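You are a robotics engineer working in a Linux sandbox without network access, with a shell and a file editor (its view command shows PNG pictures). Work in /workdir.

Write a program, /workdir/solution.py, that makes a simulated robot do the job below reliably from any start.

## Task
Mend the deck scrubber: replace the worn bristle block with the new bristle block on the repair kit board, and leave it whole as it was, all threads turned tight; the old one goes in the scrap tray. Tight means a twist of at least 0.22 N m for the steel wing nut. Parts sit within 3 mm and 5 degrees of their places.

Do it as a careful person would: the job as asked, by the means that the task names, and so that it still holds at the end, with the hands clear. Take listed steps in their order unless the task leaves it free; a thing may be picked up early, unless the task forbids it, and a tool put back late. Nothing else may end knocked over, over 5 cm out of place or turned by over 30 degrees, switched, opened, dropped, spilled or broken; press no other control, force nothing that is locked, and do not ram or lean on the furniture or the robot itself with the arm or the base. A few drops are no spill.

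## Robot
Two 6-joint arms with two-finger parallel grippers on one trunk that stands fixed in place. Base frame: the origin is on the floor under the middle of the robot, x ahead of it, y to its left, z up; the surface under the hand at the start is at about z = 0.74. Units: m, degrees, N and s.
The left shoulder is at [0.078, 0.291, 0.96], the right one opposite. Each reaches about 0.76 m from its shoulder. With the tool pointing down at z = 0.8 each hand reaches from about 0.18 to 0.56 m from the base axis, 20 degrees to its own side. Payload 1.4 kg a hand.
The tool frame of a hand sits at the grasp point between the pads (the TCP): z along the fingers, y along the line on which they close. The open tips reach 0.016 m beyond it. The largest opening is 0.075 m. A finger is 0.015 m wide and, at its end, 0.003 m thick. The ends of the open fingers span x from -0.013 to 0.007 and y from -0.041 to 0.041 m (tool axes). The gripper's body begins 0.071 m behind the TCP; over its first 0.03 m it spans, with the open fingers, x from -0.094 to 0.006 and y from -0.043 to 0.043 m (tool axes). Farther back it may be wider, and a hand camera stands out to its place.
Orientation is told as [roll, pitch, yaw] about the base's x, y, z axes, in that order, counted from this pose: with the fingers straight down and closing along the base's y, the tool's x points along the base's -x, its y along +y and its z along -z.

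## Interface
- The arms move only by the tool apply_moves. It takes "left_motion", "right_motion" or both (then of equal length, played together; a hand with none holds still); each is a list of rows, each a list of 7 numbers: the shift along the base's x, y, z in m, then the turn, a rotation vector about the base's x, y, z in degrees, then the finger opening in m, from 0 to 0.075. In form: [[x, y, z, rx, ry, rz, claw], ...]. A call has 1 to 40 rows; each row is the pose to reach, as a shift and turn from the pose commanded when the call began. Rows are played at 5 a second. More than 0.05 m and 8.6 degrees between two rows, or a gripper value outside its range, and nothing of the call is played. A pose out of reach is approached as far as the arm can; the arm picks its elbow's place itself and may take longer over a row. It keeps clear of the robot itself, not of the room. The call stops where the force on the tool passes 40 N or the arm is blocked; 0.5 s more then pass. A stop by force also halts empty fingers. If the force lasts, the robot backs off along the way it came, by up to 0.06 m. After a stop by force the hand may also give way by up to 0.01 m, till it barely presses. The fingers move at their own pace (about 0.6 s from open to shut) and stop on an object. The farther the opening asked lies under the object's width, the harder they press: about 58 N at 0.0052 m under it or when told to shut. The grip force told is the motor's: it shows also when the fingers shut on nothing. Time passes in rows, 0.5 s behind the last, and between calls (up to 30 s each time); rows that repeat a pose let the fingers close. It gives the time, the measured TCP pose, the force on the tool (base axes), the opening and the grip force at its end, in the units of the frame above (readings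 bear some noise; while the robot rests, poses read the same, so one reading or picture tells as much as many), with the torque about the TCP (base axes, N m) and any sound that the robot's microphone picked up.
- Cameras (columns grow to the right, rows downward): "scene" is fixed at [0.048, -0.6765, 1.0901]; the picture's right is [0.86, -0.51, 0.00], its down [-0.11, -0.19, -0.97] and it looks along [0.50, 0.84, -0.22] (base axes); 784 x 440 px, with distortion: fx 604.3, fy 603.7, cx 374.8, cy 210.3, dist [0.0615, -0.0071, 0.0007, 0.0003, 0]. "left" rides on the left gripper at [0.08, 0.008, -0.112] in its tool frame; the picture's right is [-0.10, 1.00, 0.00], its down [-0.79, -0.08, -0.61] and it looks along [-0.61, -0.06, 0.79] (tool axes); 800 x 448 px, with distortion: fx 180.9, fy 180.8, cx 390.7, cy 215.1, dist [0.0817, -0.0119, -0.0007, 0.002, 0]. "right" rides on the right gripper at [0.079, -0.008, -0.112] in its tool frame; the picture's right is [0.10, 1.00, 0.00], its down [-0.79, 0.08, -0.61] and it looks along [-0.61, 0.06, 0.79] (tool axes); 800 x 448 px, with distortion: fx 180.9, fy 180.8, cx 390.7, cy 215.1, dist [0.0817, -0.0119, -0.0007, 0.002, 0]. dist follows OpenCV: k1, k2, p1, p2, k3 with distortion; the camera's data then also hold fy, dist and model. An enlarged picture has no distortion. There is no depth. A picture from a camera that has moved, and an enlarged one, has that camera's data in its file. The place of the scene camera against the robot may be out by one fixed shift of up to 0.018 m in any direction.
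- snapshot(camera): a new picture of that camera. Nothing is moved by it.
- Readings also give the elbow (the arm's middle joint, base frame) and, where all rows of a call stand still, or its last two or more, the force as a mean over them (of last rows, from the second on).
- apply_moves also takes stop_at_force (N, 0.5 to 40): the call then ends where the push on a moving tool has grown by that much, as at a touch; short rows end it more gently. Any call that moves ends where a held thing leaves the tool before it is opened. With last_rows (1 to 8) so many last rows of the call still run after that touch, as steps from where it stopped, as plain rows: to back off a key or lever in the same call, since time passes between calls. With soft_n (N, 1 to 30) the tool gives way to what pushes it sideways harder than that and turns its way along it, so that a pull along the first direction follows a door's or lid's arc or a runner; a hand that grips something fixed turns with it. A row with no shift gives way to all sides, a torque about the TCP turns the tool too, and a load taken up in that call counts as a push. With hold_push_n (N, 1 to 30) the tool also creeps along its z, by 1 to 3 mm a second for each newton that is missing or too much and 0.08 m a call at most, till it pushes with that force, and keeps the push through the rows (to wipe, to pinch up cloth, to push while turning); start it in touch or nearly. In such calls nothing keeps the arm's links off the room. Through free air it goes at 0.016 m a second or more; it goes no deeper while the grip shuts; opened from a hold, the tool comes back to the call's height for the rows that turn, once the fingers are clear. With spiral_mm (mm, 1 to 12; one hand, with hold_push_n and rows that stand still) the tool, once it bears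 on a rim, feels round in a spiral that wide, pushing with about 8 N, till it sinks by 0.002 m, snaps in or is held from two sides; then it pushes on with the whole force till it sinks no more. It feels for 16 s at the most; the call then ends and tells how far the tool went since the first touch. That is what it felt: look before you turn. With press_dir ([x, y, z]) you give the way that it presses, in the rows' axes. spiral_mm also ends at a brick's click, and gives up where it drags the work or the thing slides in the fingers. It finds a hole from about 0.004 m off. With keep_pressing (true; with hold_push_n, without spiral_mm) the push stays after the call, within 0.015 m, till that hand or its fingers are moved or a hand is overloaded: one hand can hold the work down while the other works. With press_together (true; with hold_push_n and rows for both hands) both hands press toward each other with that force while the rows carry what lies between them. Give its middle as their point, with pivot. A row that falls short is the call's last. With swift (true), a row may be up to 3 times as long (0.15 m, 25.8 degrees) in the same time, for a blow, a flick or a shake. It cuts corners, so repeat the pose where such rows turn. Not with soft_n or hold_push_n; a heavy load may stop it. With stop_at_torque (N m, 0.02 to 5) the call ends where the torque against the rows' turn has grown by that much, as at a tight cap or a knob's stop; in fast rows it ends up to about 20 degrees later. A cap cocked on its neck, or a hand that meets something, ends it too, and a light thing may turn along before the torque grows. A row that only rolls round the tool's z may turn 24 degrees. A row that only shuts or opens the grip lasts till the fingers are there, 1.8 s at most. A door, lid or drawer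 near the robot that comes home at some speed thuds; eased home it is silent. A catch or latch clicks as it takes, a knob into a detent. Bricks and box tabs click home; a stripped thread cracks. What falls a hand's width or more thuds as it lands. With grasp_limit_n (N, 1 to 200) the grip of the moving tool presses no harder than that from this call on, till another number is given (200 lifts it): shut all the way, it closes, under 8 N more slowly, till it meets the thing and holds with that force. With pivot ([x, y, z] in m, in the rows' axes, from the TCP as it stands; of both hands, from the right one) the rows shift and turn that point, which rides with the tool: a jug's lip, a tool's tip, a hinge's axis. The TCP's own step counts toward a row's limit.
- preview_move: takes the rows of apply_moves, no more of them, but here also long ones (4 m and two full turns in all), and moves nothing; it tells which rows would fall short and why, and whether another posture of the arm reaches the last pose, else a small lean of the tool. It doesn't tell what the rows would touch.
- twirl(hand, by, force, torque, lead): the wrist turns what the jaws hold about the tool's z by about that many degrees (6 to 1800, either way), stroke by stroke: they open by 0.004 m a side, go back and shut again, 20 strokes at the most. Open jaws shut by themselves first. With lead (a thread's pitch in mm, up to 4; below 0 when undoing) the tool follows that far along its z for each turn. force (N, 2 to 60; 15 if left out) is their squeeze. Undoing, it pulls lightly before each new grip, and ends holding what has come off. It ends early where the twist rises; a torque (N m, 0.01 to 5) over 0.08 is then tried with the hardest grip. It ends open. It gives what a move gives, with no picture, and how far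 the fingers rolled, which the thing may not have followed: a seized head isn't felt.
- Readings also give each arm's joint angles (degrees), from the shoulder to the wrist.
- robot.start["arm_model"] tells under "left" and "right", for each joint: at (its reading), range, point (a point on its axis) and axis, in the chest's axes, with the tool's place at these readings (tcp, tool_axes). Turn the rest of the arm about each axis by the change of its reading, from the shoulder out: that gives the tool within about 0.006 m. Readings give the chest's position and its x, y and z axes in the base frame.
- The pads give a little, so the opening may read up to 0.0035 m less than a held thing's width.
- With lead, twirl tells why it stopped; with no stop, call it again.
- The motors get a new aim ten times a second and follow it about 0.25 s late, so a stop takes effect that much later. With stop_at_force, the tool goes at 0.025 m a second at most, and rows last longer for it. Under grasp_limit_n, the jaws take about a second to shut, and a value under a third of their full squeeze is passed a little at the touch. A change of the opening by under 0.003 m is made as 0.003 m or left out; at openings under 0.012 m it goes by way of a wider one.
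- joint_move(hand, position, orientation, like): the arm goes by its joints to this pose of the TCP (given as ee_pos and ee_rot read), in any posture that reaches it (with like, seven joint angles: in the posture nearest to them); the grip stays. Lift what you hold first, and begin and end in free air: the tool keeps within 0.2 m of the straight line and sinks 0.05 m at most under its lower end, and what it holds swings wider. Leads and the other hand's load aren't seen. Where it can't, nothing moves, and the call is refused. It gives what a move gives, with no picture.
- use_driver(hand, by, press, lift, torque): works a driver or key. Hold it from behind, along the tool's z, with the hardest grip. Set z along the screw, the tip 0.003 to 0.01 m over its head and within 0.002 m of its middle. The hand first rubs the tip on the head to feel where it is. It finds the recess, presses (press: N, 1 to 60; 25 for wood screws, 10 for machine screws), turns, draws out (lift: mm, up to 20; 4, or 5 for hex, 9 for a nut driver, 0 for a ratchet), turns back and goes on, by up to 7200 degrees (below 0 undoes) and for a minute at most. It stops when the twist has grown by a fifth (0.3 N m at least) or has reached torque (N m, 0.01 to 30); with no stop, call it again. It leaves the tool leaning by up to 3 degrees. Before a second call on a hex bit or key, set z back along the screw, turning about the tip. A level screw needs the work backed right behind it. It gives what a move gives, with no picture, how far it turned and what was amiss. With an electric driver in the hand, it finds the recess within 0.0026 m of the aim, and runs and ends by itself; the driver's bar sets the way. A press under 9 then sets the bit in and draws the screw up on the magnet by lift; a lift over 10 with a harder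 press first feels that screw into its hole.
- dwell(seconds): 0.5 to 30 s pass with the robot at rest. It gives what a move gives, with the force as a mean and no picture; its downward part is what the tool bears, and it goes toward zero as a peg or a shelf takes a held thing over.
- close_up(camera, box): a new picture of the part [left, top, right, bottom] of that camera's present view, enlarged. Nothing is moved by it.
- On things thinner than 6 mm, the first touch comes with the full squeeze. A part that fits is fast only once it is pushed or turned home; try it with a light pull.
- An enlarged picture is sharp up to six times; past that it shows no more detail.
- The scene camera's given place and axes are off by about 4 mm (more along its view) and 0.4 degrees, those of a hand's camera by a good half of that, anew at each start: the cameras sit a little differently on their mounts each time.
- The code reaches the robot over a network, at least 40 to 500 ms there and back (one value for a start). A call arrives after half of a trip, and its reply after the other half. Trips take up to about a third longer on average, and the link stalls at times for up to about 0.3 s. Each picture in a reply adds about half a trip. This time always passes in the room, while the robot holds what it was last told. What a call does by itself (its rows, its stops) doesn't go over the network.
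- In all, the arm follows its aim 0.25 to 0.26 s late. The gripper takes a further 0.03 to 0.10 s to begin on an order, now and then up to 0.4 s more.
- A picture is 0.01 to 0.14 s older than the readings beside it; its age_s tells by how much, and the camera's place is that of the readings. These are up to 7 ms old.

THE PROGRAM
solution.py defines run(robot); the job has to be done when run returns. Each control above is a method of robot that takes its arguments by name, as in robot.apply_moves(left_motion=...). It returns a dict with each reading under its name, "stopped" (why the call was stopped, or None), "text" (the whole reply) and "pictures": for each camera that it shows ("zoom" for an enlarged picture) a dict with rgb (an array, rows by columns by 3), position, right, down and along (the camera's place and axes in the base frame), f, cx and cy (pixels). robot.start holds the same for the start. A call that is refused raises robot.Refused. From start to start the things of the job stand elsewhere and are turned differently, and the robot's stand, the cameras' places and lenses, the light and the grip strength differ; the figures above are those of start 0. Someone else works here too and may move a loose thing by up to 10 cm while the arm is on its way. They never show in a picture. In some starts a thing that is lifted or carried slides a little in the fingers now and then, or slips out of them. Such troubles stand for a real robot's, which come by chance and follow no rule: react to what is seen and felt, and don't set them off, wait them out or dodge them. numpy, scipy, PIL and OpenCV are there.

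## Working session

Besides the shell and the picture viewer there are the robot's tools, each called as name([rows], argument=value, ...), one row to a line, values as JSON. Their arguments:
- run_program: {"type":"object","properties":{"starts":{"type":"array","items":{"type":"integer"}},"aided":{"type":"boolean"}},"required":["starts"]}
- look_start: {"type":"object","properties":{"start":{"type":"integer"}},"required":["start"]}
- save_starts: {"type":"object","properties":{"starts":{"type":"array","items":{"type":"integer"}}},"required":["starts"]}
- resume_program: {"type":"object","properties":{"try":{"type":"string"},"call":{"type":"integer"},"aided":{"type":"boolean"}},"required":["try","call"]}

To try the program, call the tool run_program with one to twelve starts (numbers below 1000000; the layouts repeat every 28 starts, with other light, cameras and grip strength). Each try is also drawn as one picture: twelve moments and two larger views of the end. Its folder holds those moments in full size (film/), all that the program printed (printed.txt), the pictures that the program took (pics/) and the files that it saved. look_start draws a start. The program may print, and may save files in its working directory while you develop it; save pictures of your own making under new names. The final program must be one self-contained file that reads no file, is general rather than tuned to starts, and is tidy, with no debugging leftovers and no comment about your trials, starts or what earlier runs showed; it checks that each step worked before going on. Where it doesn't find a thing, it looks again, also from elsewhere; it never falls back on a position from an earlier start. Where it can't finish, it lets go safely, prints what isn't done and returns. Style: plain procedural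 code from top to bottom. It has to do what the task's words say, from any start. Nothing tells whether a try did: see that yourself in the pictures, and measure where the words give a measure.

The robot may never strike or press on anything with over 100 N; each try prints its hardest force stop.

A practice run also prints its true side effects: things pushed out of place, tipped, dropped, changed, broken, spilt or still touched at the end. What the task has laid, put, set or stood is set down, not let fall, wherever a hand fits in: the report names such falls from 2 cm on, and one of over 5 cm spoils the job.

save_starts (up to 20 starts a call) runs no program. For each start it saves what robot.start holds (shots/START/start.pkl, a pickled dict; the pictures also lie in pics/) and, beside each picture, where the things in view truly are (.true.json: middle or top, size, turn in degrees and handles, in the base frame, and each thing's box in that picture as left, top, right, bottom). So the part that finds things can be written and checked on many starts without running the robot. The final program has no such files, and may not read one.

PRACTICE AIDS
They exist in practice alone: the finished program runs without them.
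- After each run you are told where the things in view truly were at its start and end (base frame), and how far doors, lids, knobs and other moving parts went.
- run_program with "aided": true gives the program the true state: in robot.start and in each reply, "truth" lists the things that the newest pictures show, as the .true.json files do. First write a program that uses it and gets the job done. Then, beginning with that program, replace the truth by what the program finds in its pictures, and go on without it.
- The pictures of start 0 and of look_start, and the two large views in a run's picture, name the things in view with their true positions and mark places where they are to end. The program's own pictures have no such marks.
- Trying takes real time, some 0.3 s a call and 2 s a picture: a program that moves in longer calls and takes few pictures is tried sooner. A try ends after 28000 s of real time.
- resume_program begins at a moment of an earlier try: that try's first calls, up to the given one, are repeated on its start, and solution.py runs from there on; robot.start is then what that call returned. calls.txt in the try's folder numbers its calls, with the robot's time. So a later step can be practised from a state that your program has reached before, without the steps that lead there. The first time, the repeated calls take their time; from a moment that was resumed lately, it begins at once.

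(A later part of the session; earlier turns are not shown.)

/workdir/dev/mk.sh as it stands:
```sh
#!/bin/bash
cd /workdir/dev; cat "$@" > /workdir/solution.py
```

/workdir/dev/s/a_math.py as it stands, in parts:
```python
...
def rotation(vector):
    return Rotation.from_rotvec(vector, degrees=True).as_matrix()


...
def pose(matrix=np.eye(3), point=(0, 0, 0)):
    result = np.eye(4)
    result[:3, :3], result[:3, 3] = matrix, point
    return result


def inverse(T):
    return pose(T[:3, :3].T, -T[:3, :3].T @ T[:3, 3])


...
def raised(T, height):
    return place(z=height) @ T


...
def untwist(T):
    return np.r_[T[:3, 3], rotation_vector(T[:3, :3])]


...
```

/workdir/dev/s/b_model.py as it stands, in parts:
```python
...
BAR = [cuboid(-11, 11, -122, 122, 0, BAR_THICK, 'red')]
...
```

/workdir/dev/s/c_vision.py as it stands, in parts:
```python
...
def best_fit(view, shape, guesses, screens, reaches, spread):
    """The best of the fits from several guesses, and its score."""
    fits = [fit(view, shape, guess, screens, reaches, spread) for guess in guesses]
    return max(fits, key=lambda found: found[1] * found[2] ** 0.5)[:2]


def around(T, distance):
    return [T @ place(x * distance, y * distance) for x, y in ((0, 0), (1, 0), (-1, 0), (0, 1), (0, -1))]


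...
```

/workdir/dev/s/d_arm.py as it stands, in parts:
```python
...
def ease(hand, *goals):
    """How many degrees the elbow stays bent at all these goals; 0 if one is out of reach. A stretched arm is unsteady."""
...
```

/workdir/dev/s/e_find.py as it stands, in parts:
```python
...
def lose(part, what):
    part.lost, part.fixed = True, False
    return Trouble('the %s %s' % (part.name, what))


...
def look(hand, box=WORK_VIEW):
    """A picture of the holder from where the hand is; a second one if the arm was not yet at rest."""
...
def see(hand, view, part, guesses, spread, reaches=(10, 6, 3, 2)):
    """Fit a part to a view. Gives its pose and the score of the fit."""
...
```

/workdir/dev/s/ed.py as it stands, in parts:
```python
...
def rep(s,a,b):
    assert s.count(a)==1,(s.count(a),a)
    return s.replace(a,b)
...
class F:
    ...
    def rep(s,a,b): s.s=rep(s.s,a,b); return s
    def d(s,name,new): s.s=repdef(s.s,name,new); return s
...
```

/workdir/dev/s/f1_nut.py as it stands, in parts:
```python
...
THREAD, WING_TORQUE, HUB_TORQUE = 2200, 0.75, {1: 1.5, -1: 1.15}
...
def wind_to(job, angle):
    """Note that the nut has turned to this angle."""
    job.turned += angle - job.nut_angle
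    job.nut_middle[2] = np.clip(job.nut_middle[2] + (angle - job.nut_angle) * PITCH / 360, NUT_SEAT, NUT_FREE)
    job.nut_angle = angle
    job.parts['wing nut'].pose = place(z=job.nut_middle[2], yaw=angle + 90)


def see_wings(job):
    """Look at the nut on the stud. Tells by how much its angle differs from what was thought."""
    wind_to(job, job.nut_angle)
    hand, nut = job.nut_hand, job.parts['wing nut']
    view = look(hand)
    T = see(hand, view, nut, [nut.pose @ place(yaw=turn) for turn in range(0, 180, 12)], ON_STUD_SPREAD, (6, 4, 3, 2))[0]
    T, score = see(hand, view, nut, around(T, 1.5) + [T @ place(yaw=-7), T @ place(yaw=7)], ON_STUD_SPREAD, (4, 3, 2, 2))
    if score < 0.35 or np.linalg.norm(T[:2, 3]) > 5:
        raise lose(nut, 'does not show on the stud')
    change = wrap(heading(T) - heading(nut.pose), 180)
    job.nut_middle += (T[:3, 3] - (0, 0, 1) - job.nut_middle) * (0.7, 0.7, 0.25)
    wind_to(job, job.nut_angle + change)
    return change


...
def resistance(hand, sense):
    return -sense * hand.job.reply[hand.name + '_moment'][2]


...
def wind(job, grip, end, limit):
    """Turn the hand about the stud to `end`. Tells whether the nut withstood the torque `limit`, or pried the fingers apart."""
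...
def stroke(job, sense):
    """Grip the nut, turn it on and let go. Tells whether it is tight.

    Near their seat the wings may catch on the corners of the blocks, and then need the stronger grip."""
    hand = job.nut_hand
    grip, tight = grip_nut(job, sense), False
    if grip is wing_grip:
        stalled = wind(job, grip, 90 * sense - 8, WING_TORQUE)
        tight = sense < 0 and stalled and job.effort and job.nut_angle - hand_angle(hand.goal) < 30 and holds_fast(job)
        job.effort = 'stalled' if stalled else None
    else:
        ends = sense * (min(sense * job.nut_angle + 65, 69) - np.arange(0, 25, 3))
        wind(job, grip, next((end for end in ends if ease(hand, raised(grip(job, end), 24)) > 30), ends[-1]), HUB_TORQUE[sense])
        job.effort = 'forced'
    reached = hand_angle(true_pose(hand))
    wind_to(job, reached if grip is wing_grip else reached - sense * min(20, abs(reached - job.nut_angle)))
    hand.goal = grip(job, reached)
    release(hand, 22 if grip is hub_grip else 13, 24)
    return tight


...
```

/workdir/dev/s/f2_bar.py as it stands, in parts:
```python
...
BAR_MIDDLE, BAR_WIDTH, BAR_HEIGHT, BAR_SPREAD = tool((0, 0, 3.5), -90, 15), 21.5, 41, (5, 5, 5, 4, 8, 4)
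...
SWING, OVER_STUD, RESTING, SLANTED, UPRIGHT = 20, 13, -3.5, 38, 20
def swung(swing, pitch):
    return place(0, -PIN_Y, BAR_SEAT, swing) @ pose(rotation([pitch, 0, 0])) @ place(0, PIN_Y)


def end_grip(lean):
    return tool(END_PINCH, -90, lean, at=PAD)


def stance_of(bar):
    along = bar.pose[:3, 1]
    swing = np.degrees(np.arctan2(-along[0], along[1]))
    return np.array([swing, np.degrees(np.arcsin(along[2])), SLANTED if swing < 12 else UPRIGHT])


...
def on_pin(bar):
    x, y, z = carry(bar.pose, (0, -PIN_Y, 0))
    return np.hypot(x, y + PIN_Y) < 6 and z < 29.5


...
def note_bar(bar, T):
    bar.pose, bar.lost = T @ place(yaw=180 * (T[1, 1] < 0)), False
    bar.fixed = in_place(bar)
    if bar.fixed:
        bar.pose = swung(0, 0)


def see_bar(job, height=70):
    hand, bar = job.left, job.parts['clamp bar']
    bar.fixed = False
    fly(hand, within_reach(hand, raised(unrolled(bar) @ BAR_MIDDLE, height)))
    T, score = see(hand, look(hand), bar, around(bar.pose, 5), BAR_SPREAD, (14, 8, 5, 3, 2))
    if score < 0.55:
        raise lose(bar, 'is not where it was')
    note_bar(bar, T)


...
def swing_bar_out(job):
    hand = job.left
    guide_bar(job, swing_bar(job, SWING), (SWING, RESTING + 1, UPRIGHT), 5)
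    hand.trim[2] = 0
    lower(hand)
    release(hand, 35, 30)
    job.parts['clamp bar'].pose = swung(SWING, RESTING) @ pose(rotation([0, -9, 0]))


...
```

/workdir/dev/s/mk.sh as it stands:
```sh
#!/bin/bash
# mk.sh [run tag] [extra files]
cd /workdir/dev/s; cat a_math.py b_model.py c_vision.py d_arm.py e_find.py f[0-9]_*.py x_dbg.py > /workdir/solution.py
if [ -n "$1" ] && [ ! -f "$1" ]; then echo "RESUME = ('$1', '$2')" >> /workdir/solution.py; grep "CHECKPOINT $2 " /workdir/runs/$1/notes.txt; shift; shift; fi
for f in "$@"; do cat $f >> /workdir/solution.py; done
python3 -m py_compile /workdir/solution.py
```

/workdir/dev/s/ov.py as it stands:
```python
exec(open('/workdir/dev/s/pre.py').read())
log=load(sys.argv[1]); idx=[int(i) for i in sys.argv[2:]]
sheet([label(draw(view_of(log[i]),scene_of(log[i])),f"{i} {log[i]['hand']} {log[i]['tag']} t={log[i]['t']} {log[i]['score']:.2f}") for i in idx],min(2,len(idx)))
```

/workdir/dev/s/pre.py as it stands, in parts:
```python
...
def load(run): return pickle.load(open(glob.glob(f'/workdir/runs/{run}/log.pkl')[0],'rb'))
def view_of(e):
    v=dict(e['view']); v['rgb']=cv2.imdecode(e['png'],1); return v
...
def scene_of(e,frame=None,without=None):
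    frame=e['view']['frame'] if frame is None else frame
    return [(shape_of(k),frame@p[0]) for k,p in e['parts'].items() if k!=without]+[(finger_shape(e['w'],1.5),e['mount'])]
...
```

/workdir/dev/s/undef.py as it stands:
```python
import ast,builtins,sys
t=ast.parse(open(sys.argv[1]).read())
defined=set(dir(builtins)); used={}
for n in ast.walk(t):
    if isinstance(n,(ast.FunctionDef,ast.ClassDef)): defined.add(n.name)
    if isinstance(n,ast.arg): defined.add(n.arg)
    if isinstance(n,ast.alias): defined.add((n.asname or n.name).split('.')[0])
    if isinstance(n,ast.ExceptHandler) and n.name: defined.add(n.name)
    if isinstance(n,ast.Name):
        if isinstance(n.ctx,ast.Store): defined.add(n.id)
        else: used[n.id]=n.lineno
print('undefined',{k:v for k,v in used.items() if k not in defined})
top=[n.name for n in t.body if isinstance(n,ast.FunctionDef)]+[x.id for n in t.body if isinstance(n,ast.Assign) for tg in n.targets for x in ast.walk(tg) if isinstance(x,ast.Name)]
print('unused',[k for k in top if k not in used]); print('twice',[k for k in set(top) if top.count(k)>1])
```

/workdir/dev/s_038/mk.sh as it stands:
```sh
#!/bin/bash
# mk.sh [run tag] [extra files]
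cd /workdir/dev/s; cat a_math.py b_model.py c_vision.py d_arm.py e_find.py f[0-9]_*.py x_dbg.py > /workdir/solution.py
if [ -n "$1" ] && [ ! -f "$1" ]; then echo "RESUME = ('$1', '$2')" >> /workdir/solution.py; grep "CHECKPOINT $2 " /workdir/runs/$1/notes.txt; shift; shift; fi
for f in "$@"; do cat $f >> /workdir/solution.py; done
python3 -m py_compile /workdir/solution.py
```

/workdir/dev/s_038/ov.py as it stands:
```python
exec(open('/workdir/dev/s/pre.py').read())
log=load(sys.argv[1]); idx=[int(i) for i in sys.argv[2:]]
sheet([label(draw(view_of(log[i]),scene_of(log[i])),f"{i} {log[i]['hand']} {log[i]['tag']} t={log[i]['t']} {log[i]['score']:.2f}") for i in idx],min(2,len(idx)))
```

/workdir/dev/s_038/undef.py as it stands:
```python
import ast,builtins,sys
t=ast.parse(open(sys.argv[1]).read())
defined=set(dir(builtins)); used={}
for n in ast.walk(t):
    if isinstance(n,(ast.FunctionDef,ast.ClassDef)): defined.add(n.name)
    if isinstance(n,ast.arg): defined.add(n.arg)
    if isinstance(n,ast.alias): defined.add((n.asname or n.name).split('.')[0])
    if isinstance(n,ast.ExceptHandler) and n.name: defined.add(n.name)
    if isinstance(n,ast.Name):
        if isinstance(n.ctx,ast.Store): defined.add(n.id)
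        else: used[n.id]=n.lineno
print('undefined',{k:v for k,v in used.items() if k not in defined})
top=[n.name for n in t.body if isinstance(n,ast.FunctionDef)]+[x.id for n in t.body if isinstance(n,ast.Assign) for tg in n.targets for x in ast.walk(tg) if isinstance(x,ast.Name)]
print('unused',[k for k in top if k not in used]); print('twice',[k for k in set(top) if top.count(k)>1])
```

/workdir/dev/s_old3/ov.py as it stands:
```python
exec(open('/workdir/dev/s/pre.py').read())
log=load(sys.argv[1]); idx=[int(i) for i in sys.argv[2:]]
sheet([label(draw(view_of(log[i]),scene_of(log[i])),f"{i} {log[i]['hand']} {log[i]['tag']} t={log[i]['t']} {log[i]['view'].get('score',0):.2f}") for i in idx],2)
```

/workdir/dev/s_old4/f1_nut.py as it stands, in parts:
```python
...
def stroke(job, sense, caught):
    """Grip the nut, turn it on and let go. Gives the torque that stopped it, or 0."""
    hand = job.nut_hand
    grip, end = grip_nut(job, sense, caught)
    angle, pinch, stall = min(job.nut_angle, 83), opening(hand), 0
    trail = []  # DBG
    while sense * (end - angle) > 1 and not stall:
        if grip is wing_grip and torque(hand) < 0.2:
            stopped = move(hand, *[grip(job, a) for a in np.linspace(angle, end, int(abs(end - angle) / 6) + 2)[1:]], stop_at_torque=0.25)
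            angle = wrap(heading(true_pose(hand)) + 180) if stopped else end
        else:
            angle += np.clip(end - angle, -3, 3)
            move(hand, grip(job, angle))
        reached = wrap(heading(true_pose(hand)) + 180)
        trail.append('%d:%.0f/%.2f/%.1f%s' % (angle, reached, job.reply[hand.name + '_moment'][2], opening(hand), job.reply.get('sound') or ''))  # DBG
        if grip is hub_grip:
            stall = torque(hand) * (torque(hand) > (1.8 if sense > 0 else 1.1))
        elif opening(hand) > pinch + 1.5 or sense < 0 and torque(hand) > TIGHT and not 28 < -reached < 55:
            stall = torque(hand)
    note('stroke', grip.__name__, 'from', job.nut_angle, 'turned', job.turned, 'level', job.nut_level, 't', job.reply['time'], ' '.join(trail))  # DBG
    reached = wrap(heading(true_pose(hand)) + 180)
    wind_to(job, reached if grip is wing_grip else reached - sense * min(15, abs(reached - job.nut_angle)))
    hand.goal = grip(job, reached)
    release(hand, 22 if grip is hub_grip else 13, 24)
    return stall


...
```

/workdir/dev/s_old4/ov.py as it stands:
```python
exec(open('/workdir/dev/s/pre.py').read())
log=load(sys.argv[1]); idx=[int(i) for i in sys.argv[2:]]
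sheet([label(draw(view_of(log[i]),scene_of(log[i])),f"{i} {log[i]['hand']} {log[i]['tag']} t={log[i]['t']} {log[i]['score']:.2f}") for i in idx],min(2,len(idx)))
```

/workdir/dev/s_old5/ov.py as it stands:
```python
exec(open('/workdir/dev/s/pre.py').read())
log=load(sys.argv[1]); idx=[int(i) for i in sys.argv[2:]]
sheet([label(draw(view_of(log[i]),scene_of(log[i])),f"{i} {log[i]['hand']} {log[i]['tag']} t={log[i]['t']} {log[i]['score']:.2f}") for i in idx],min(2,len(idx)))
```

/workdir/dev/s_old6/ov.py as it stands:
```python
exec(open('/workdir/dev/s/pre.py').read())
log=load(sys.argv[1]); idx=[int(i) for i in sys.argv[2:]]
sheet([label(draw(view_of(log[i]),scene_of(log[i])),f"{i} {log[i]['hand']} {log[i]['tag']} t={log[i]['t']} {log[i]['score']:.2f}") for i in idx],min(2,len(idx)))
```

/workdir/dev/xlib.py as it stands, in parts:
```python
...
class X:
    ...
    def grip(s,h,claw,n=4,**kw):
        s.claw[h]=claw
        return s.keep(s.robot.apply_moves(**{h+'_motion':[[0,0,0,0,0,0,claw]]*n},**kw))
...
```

```bash
cd /workdir/dev/s; cat ed.py; cat > /tmp/e.py <<'E'
exec(open('ed.py').read())
with F('f1_nut.py') as f:
    f.rep("""        ends = sense * (min(sense * job.nut_angle + 65, 69) - np.arange(0, 25, 3))
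        wind(job, grip, next((end for end in ends if ease(hand, raised(grip(job, end), 24)) > 30), ends[-1]), HUB_TORQUE[sense])
""", """        end = sense * min(sense * job.nut_angle + 65, 69)
        if not wind(job, grip, end, HUB_TORQUE[sense]) and resistance(hand, sense) > 0.35:
            wind(job, grip, end + 5 * sense, HUB_TORQUE[sense])
""")
    f.rep("""    wind_to(job, reached if grip is wing_grip else reached - sense * min(20, abs(reached - job.nut_angle)))
    hand.goal = grip(job, reached)
""", """    if grip is hub_grip:
        reached -= sense * min(14, abs(reached - job.nut_angle))
    wind_to(job, reached)
    hand.goal = grip(job, reached)
""")
with F('f2_bar.py') as f:
    f.rep("""def end_grip(lean):""", """def hanging(swing):
    \"\"\"The bar with one end on the right pin and the other on the board, rolled off the edge of the holder.\"\"\"
    return swung(swing, RESTING) @ pose(rotation([0, -12, 0]))


def end_grip(lean):""")
    f.d('stance_of', '''def stance_of(T):
    swing = np.degrees(np.arctan2(-T[0, 1], T[1, 1]))
    return np.array([swing, np.degrees(np.arcsin(T[2, 1])), SLANTED if swing < 12 else UPRIGHT])
''')
    f.rep("stance_of(bar)", "stance_of(bar.pose)")
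    f.rep("""    T, score = see(hand, look(hand), bar, around(bar.pose, 5), BAR_SPREAD, (14, 8, 5, 3, 2))
    if score < 0.55:
        raise lose(bar, 'is not where it was')
    note_bar(bar, T)
""", """    view = look(hand)
    T, score = see(hand, view, bar, around(bar.pose, 5), BAR_SPREAD, (14, 8, 5, 3, 2))
    if score < 0.55:
        raise lose(bar, 'is not where it was')
    note_bar(bar, T)
    if on_pin(bar) and stance_of(bar.pose)[0] > 12:
        T, merit = see(hand, view, bar, around(hanging(stance_of(bar.pose)[0]), 1), BAR_SPREAD, (5, 3, 2))
        if merit > score - 0.08:
            note_bar(bar, T)
""")
    f.rep("swung(SWING, RESTING) @ pose(rotation([0, -9, 0]))", "hanging(SWING)")
E
python3 /tmp/e.py; grep -n "stance_of\|hanging" f2_bar.py
```

```text
import re
def rep(s,a,b):
    assert s.count(a)==1,(s.count(a),a)
    return s.replace(a,b)
def repdef(s,name,new):
    m=re.search(r'^def %s\(.*?(?=^def |^# ---|^[A-Z][A-Z_, ]* = |\Z)'%name,s,re.S|re.M); assert m,name
    return s[:m.start()]+(new.strip('\n')+'\n\n\n' if new else '')+s[m.end():]
class F:
    def __init__(s,name): s.n=name; s.s=open('/workdir/dev/s/'+name).read()
    def rep(s,a,b): s.s=rep(s.s,a,b); return s
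    def d(s,name,new): s.s=repdef(s.s,name,new); return s
    def __enter__(s): return s
    def __exit__(s,t,*a):
        if t is None: open('/workdir/dev/s/'+s.n,'w').write(s.s.rstrip('\n')+'\n\n\n')
19:def stance_of(bar):
26:    swing, pitch, _ = stance_of(bar)
67:    stance = stance_of(bar)
184:    if on_pin(bar) and stance_of(bar)[0] < SWING - 3:Traceback (most recent call last):
  File "/tmp/e.py", line 27, in <module>
    f.rep("stance_of(bar)", "stance_of(bar.pose)")
    ~~~~~^^^^^^^^^^^^^^^^^^^^^^^^^^^^^^^^^^^^^^^^^
  File "<string>", line 10, in rep
  File "<string>", line 3, in rep
AssertionError: (3, 'stance_of(bar)')
```

```bash
cd /workdir/dev/s; cat > /tmp/e.py <<'E'
exec(open('ed.py').read())
with F('f1_nut.py') as f:
    f.rep("min(14, abs", "min(20, abs")
with F('f2_bar.py') as f:
    f.rep("""def end_grip(lean):""", """def hanging(swing):
    \"\"\"The bar with one end on the right pin and the other on the board, rolled off the edge of the holder.\"\"\"
    return swung(swing, RESTING) @ pose(rotation([0, -12, 0]))


def end_grip(lean):""")
    f.rep("""    T, score = see(hand, look(hand), bar, around(bar.pose, 5), BAR_SPREAD, (14, 8, 5, 3, 2))
    if score < 0.55:
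        raise lose(bar, 'is not where it was')
    note_bar(bar, T)
""", """    view = look(hand)
    T, score = see(hand, view, bar, around(bar.pose, 5), BAR_SPREAD, (14, 8, 5, 3, 2))
    if score < 0.55:
        raise lose(bar, 'is not where it was')
    note_bar(bar, T)
    if on_pin(bar) and stance_of(bar)[0] > 12:
        T, merit = see(hand, view, bar, around(hanging(stance_of(bar)[0]), 1), BAR_SPREAD, (5, 3, 2))
        if merit > score - 0.08:
            note_bar(bar, T)
""")
    f.s=f.s.replace("swung(SWING, RESTING) @ pose(rotation([0, -9, 0]))", "hanging(SWING)")
E
python3 /tmp/e.py; grep -n "hanging" f2_bar.py
cat > /tmp/t.py <<'E'
exec(open('/workdir/dev/s/pre.py').read())
for run in ['041_start41','041_start28','041_start37','041_start32','041_start48','039_start21','039_start3','039_start17','039_start45']:
  log=load(run); print(run)
  for i,e in enumerate(log):
    if e['tag']!='clamp bar' or e['load']: continue
    b=SimpleNamespace(pose=e['parts']['clamp bar'][0])
    if not (on_pin(b) and stance_of(b)[0]>12): continue
    v=view_of(e); sc=scene_of(e,without='clamp bar')
    T,s=best_fit(v,BAR,[v['frame']@g for g in around(hanging(stance_of(b)[0]),1)],sc,(5,3,2),BAR_SPREAD)
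    print('  ',i,untwist(b.pose),round(e['score'],2),'->',untwist(inverse(v['frame'])@T),round(s,2))
E
python3 /tmp/t.py
```

```text
15:def hanging(swing):
62:        T, merit = see(hand, view, bar, around(hanging(stance_of(bar)[0]), 1), BAR_SPREAD, (5, 3, 2))
125:    job.parts['clamp bar'].pose = hanging(SWING)
183:            bar.pose = hanging(SWING)
041_start41
   69 [-42.29  -3.45  17.8   -2.22  -2.44  21.25] 0.85 -> [-38.85 -10.58   8.61  -1.9  -14.63  21.69] 0.89
   71 [-42.28  -3.77  16.89  -2.74  -1.74  21.31] 0.85 -> [-39.26 -10.43  10.26  -1.53 -13.15  21.68] 0.91
   182 [-41.07  -2.19  18.87  -2.74  -0.59  20.41] 0.84 -> [-37.88  -9.75   9.23  -1.81 -14.03  20.92] 0.9
   188 [-41.18  -2.37  18.61  -2.1   -2.5   20.46] 0.84 -> [-37.75  -9.62   8.89  -2.04 -14.95  20.97] 0.86
   194 [-41.1   -2.4   19.14  -2.24  -1.3   20.41] 0.84 -> [-37.78  -9.92   9.02  -1.97 -14.11  20.92] 0.88
   200 [-41.03  -2.62  19.13  -2.1   -1.53  20.45] 0.85 -> [-37.74  -9.97   9.01  -1.97 -14.09  20.95] 0.87
   206 [-41.01  -2.82  18.89  -2.    -1.89  20.46] 0.85 -> [-37.74  -9.93   9.    -1.89 -14.04  20.94] 0.86
   212 [-40.95  -2.9   18.7   -2.22  -2.01  20.45] 0.84 -> [-37.68  -9.98   8.85  -2.3  -14.2   20.98] 0.87
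041_start28
   81 [-37.95 -10.09   9.29  -2.1  -14.85  21.21] 0.88 -> [-37.95 -10.09   9.38  -2.03 -14.79  21.2 ] 0.87
   83 [-38.26  -9.95  10.48  -1.81 -13.49  21.15] 0.9 -> [-38.26  -9.95  10.45  -1.79 -13.49  21.15] 0.89
   167 [-40.54  -2.48  17.83  -1.92  -2.55  20.25] 0.84 -> [-37.61  -8.75   9.7   -1.71 -14.01  20.66] 0.86
   173 [-41.19  -8.36  11.77  -2.1   -9.18  22.02] 0.85 -> [-40.34  -9.91   9.11  -1.99 -14.21  22.25] 0.9
041_start37
   78 [-37.3   -9.72   9.75  -1.82 -14.21  20.82] 0.89 -> [-37.27  -9.79   9.74  -1.62 -14.2   20.79] 0.9
   80 [-37.6   -9.56  10.94  -1.65 -13.08  20.74] 0.9 -> [-37.6   -9.57  10.89  -1.54 -13.05  20.72] 0.91
   162 [-37.8   -7.36  11.97  -2.01  -9.45  20.2 ] 0.81 -> [-37.18  -8.56  10.14  -1.95 -13.55  20.39] 0.88
041_start32
   91 [-40.67  -2.29  16.9   -3.29  -0.9   20.31] 0.87 -> [-37.49  -9.91  10.1   -1.71 -13.61  20.71] 0.92
   207 [-37.52  -7.73  11.12  -2.15  -9.9   20.13] 0.8 -> [-36.7   -9.35   8.99  -2.07 -13.96  20.33] 0.89
041_start48
   78 [-37.02  -9.26  10.22  -1.92 -14.97  20.5 ] 0.85 -> [-37.03  -9.25   9.99  -1.44 -14.9   20.43] 0.86
   80 [-37.38  -9.12  11.85  -1.32 -12.99  20.59] 0.88 -> [-37.4   -9.07  11.77  -1.19 -12.97  20.57] 0.87
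   171 [-37.51  -8.51  10.49  -1.64 -14.38  20.5 ] 0.85 -> [-37.52  -8.45  10.56  -1.62 -14.43  20.5 ] 0.86
   177 [-36.38  -7.64   9.98  -1.24 -14.71  19.92] 0.9 -> [-36.37  -7.67   9.96  -1.23 -14.7   19.92] 0.9
039_start21
   78 [-37.46 -10.22   9.21  -1.75 -14.88  20.95] 0.88 -> [-37.51 -10.08   9.27  -1.77 -14.91  20.95] 0.87
   80 [-37.92  -9.71  10.86  -1.53 -13.22  21.  ] 0.89 -> [-37.89  -9.8   10.91  -1.53 -13.23  21.  ] 0.89
   170 [-37.59  -9.29   9.25  -1.84 -13.82  20.73] 0.86 -> [-37.67  -9.04   9.35  -1.86 -13.87  20.74] 0.87
039_start3
   80 [-37.06  -8.69  10.07  -1.73 -14.87  20.41] 0.85 -> [-37.04  -8.81   9.99  -1.79 -14.79  20.42] 0.85
   82 [-37.25  -8.69  11.15  -1.4  -13.32  20.53] 0.87 -> [-37.23  -8.79  11.11  -1.35 -13.27  20.51] 0.88
   171 [-36.37  -8.33  10.3   -1.54 -13.76  19.92] 0.86 -> [-36.44  -8.13  10.31  -1.61 -13.85  19.93] 0.86
039_start17
   79 [-37.9   -8.58  10.77  -1.91 -15.23  20.83] 0.82 -> [-37.9   -8.66  10.59  -1.69 -15.07  20.79] 0.82
   81 [-38.01  -8.75  11.09  -2.08 -14.49  20.79] 0.84 -> [-38.02  -8.84  10.72  -1.62 -14.33  20.7 ] 0.84
   165 [-37.02  -7.79  10.18  -1.02 -14.98  20.2 ] 0.81 -> [-37.08  -7.62  10.24  -1.06 -14.95  20.21] 0.82
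039_start45
   69 [-37.11  -9.45  10.    -2.17 -15.29  20.61] 0.86 -> [-37.12  -9.4   10.06  -2.16 -15.37  20.63] 0.87
   71 [-37.19  -9.4    9.93  -1.44 -14.3   20.61] 0.87 -> [-37.21  -9.34   9.94  -1.42 -14.3   20.6 ] 0.87
   155 [-36.44  -8.     9.85  -1.62 -14.81  19.94] 0.86 -> [-36.49  -7.76   9.95  -1.65 -14.97  19.95] 0.85
```

```bash
cd /workdir/dev/s; sed -i 's/merit > score - 0.08/merit > score - 0.04/' f2_bar.py; sed -n '/INJECTED DROP worn/,$p' /workdir/runs/041_start30/notes.txt | cut -c1-170 | head -50;  cat t14.py
```

```text
INJECTED DROP worn block [-33.32 181.38  44.08  -0.09  -0.44   1.08]
TROUBLE the worn block slipped out of the fingers 478.9
CHECKPOINT trouble324 call 324 t 478.9
look left [-4.66 -3.51 21.82  1.39  0.36  0.36] [0.23 0.51 0.51] 480
      #105 c328 t482
tray [ 30. 240.   0.   0.   0.   3.] 1.0
      #106 c328 t482
look left [  6.32   0.5  -14.71  -1.33   0.7   -0.27] [0.68 0.41 0.41] 542
      #107 c330 t484
   merits [0.17 0.17 0.12]
see worn block [ -5.62 -24.42  11.75   0.01  -0.11  -0.63] 0.14
      #108 c330 t484
look left [-0.02  0.72  0.23 -0.51 -0.37 -0.02] [0.67 0.66 0.67] 423
      #109 c332 t486
   merits [0.27 0.29 0.31]
see worn block [-39.23 145.38   3.87  -8.45  -0.34  -8.48] 0.22
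      #110 c332 t486
look left [-2.24 -2.81 -0.42 -0.13  0.05  0.01] [0.64 0.65 0.37] 555
      #111 c334 t489
   merits [0. 0. 0.]
see worn block [-19.33 199.07  18.92  -1.48  20.53  -3.65] 0.24
      #112 c334 t489
look left [ 4.18  1.59  2.61  0.34  0.99 -0.06] [0.61 0.62 0.62] 605
      #113 c336 t492
   merits [0.05 0.04 0.04]
see worn block [-12.39 201.34  16.39  -0.8   20.83  -1.03] 0.12
      #114 c336 t492
look left [-4.77  0.55 -1.93 -0.36 -0.85  0.39] [0.71 0.39 0.4 ] 464
      #115 c338 t494
   merits [0.28 0.25 0.22]
see worn block [-27.16 137.74  18.02   4.84  60.   155.03] 0.32
      #116 c338 t494
TROUBLE the worn block is nowhere to be seen 494.3
CHECKPOINT trouble338 call 338 t 494.3
look left [-1.53  1.05  7.38  0.58  0.2  -0.09] [0.48 0.49 0.46] 452
      #117 c340 t497
tray [ 28. 240.   0.   0.   0.   0.] 1.0
      #118 c340 t497
look left [ 4.64 -2.33 -7.94 -0.48  0.29 -0.39] [0.69 0.43 0.38] 559
      #119 c342 t498
   merits [0.14 0.13 0.1 ]
see worn block [ 33.67 -34.85  11.93  -0.22   0.2    2.21] 0.26
      #120 c342 t498
look left [-0.3   2.   -0.55 -0.28 -0.54  0.04] [0.67 0.68 0.67] 419
      #121 c344 t501
   merits [0.27 0.29 0.28]
see worn block [-36.2  144.1    6.07 -18.04   2.32 -11.01] 0.19
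      #122 c344 t501
look left [-2.27 -3.51  0.28 -0.05 -0.05 -0.02] [0.65 0.65 0.39] 558
      #123 c346 t504
exec(open('/workdir/dev/s/pre.py').read())
def fake(e):
    job=SimpleNamespace(parts={},reply={e['hand']+'_gripper_width':e['w']/1000,'time':0})
    for k,(T,fx) in e['parts'].items(): new_part(job,k,shape_of(k),T,fx)
    hand=SimpleNamespace(job=job,name=e['hand'],mount=e['mount'],load=None)
    return job,hand
record=lambda *a:None
note=print
def tryfind(e,name,means,start,there,seats=()):
    job,hand=fake(e); part=job.parts.get(name) or new_part(job,name,shape_of(name),start); part.pose=start; part.lost=True
    v=view_of(e); t0=time.time()
    guesses=[part.pose,*seats,*means(hand,v,part,there)]
    T,score=see(hand,v,part,guesses,(4,4,0.5,1,1,4),(8,5,3,2))
    print(name,len(guesses),round(time.time()-t0,1))
    e=dict(e,parts=dict(e['parts'],**{name:(T,False)}))
    return label(draw(v,scene_of(e)),'%s %.2f'%(untwist(T).round(),score))
if __name__=='__main__' and 't14' in sys.argv[0]:
    log=load('037_start17'); ims=[]
    for i in (88,90,92,98):
        ims.append(tryfind(log[i],'clamp bar',by_colour,place(-55,-5,0,12),place(-55,-5,0,0),[swung(0,0)]))
    sheet(ims,2)
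```

```bash
cd /workdir/dev/s; python3 ov.py 041_start30 106 108 110 116
```

```text
(no output)
```

View /tmp/m.png

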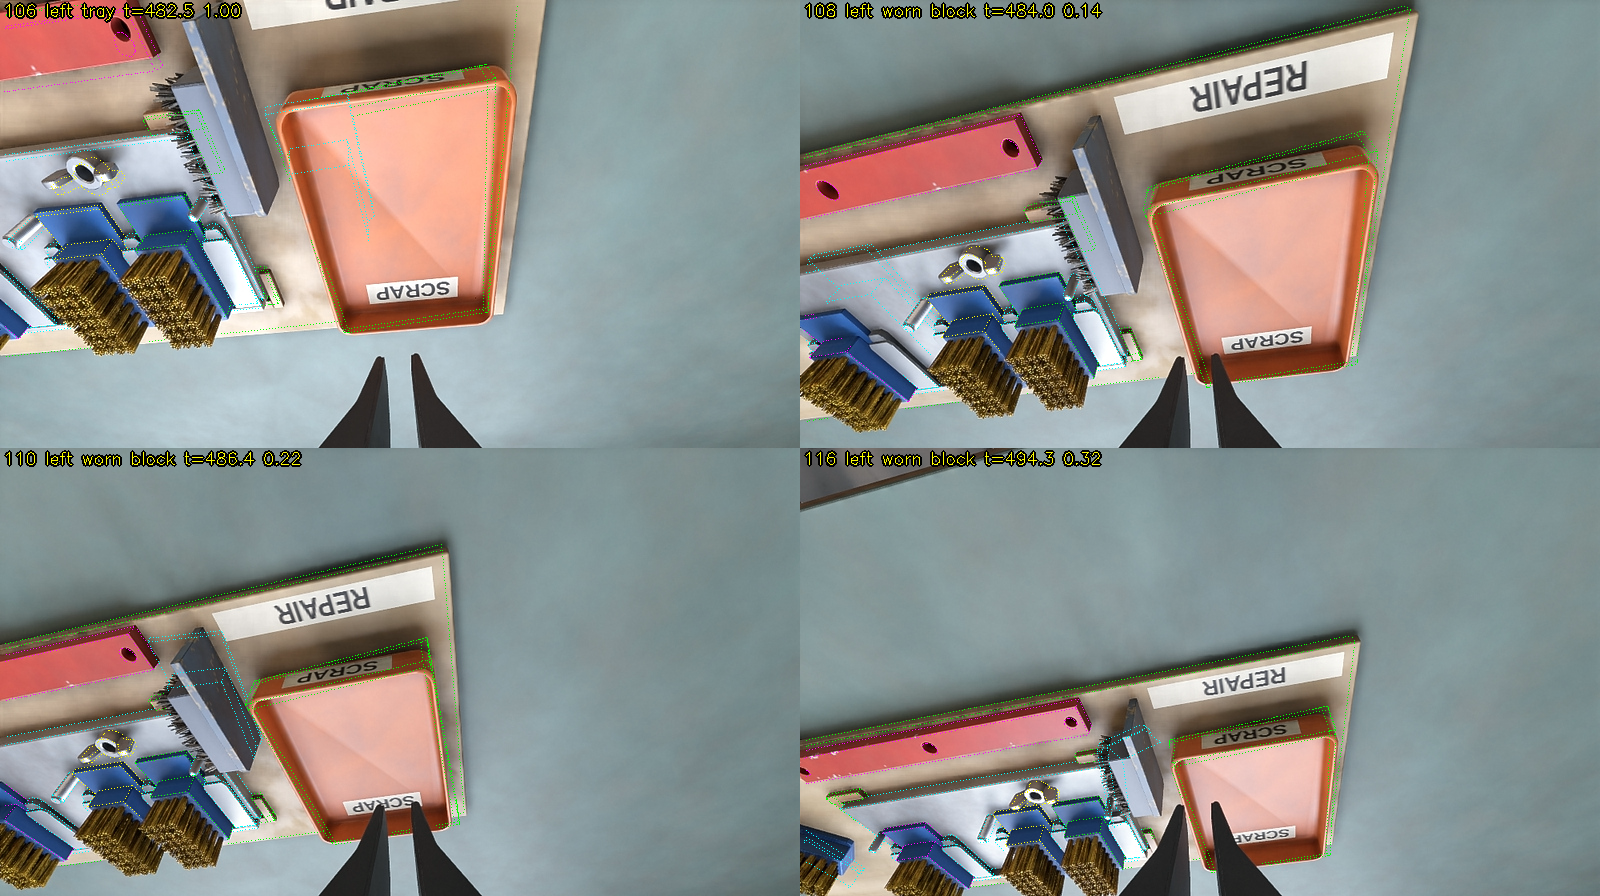

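```bash
cd /workdir/dev/s; ./mk.sh; python3 undef.py /workdir/solution.py; grep -c INJECT /workdir/solution.py; tail -3 /workdir/solution.py
```

```text
undefined {}
unused ['scene_shot', 'tru']
twice []
5
    return [(carry(inverse(holder_frame(job.left)), np.array(t['centre']) * 1000), t['yaw'], t.get('tilt')) for t in r['truth'] if t['name'] == name]
```

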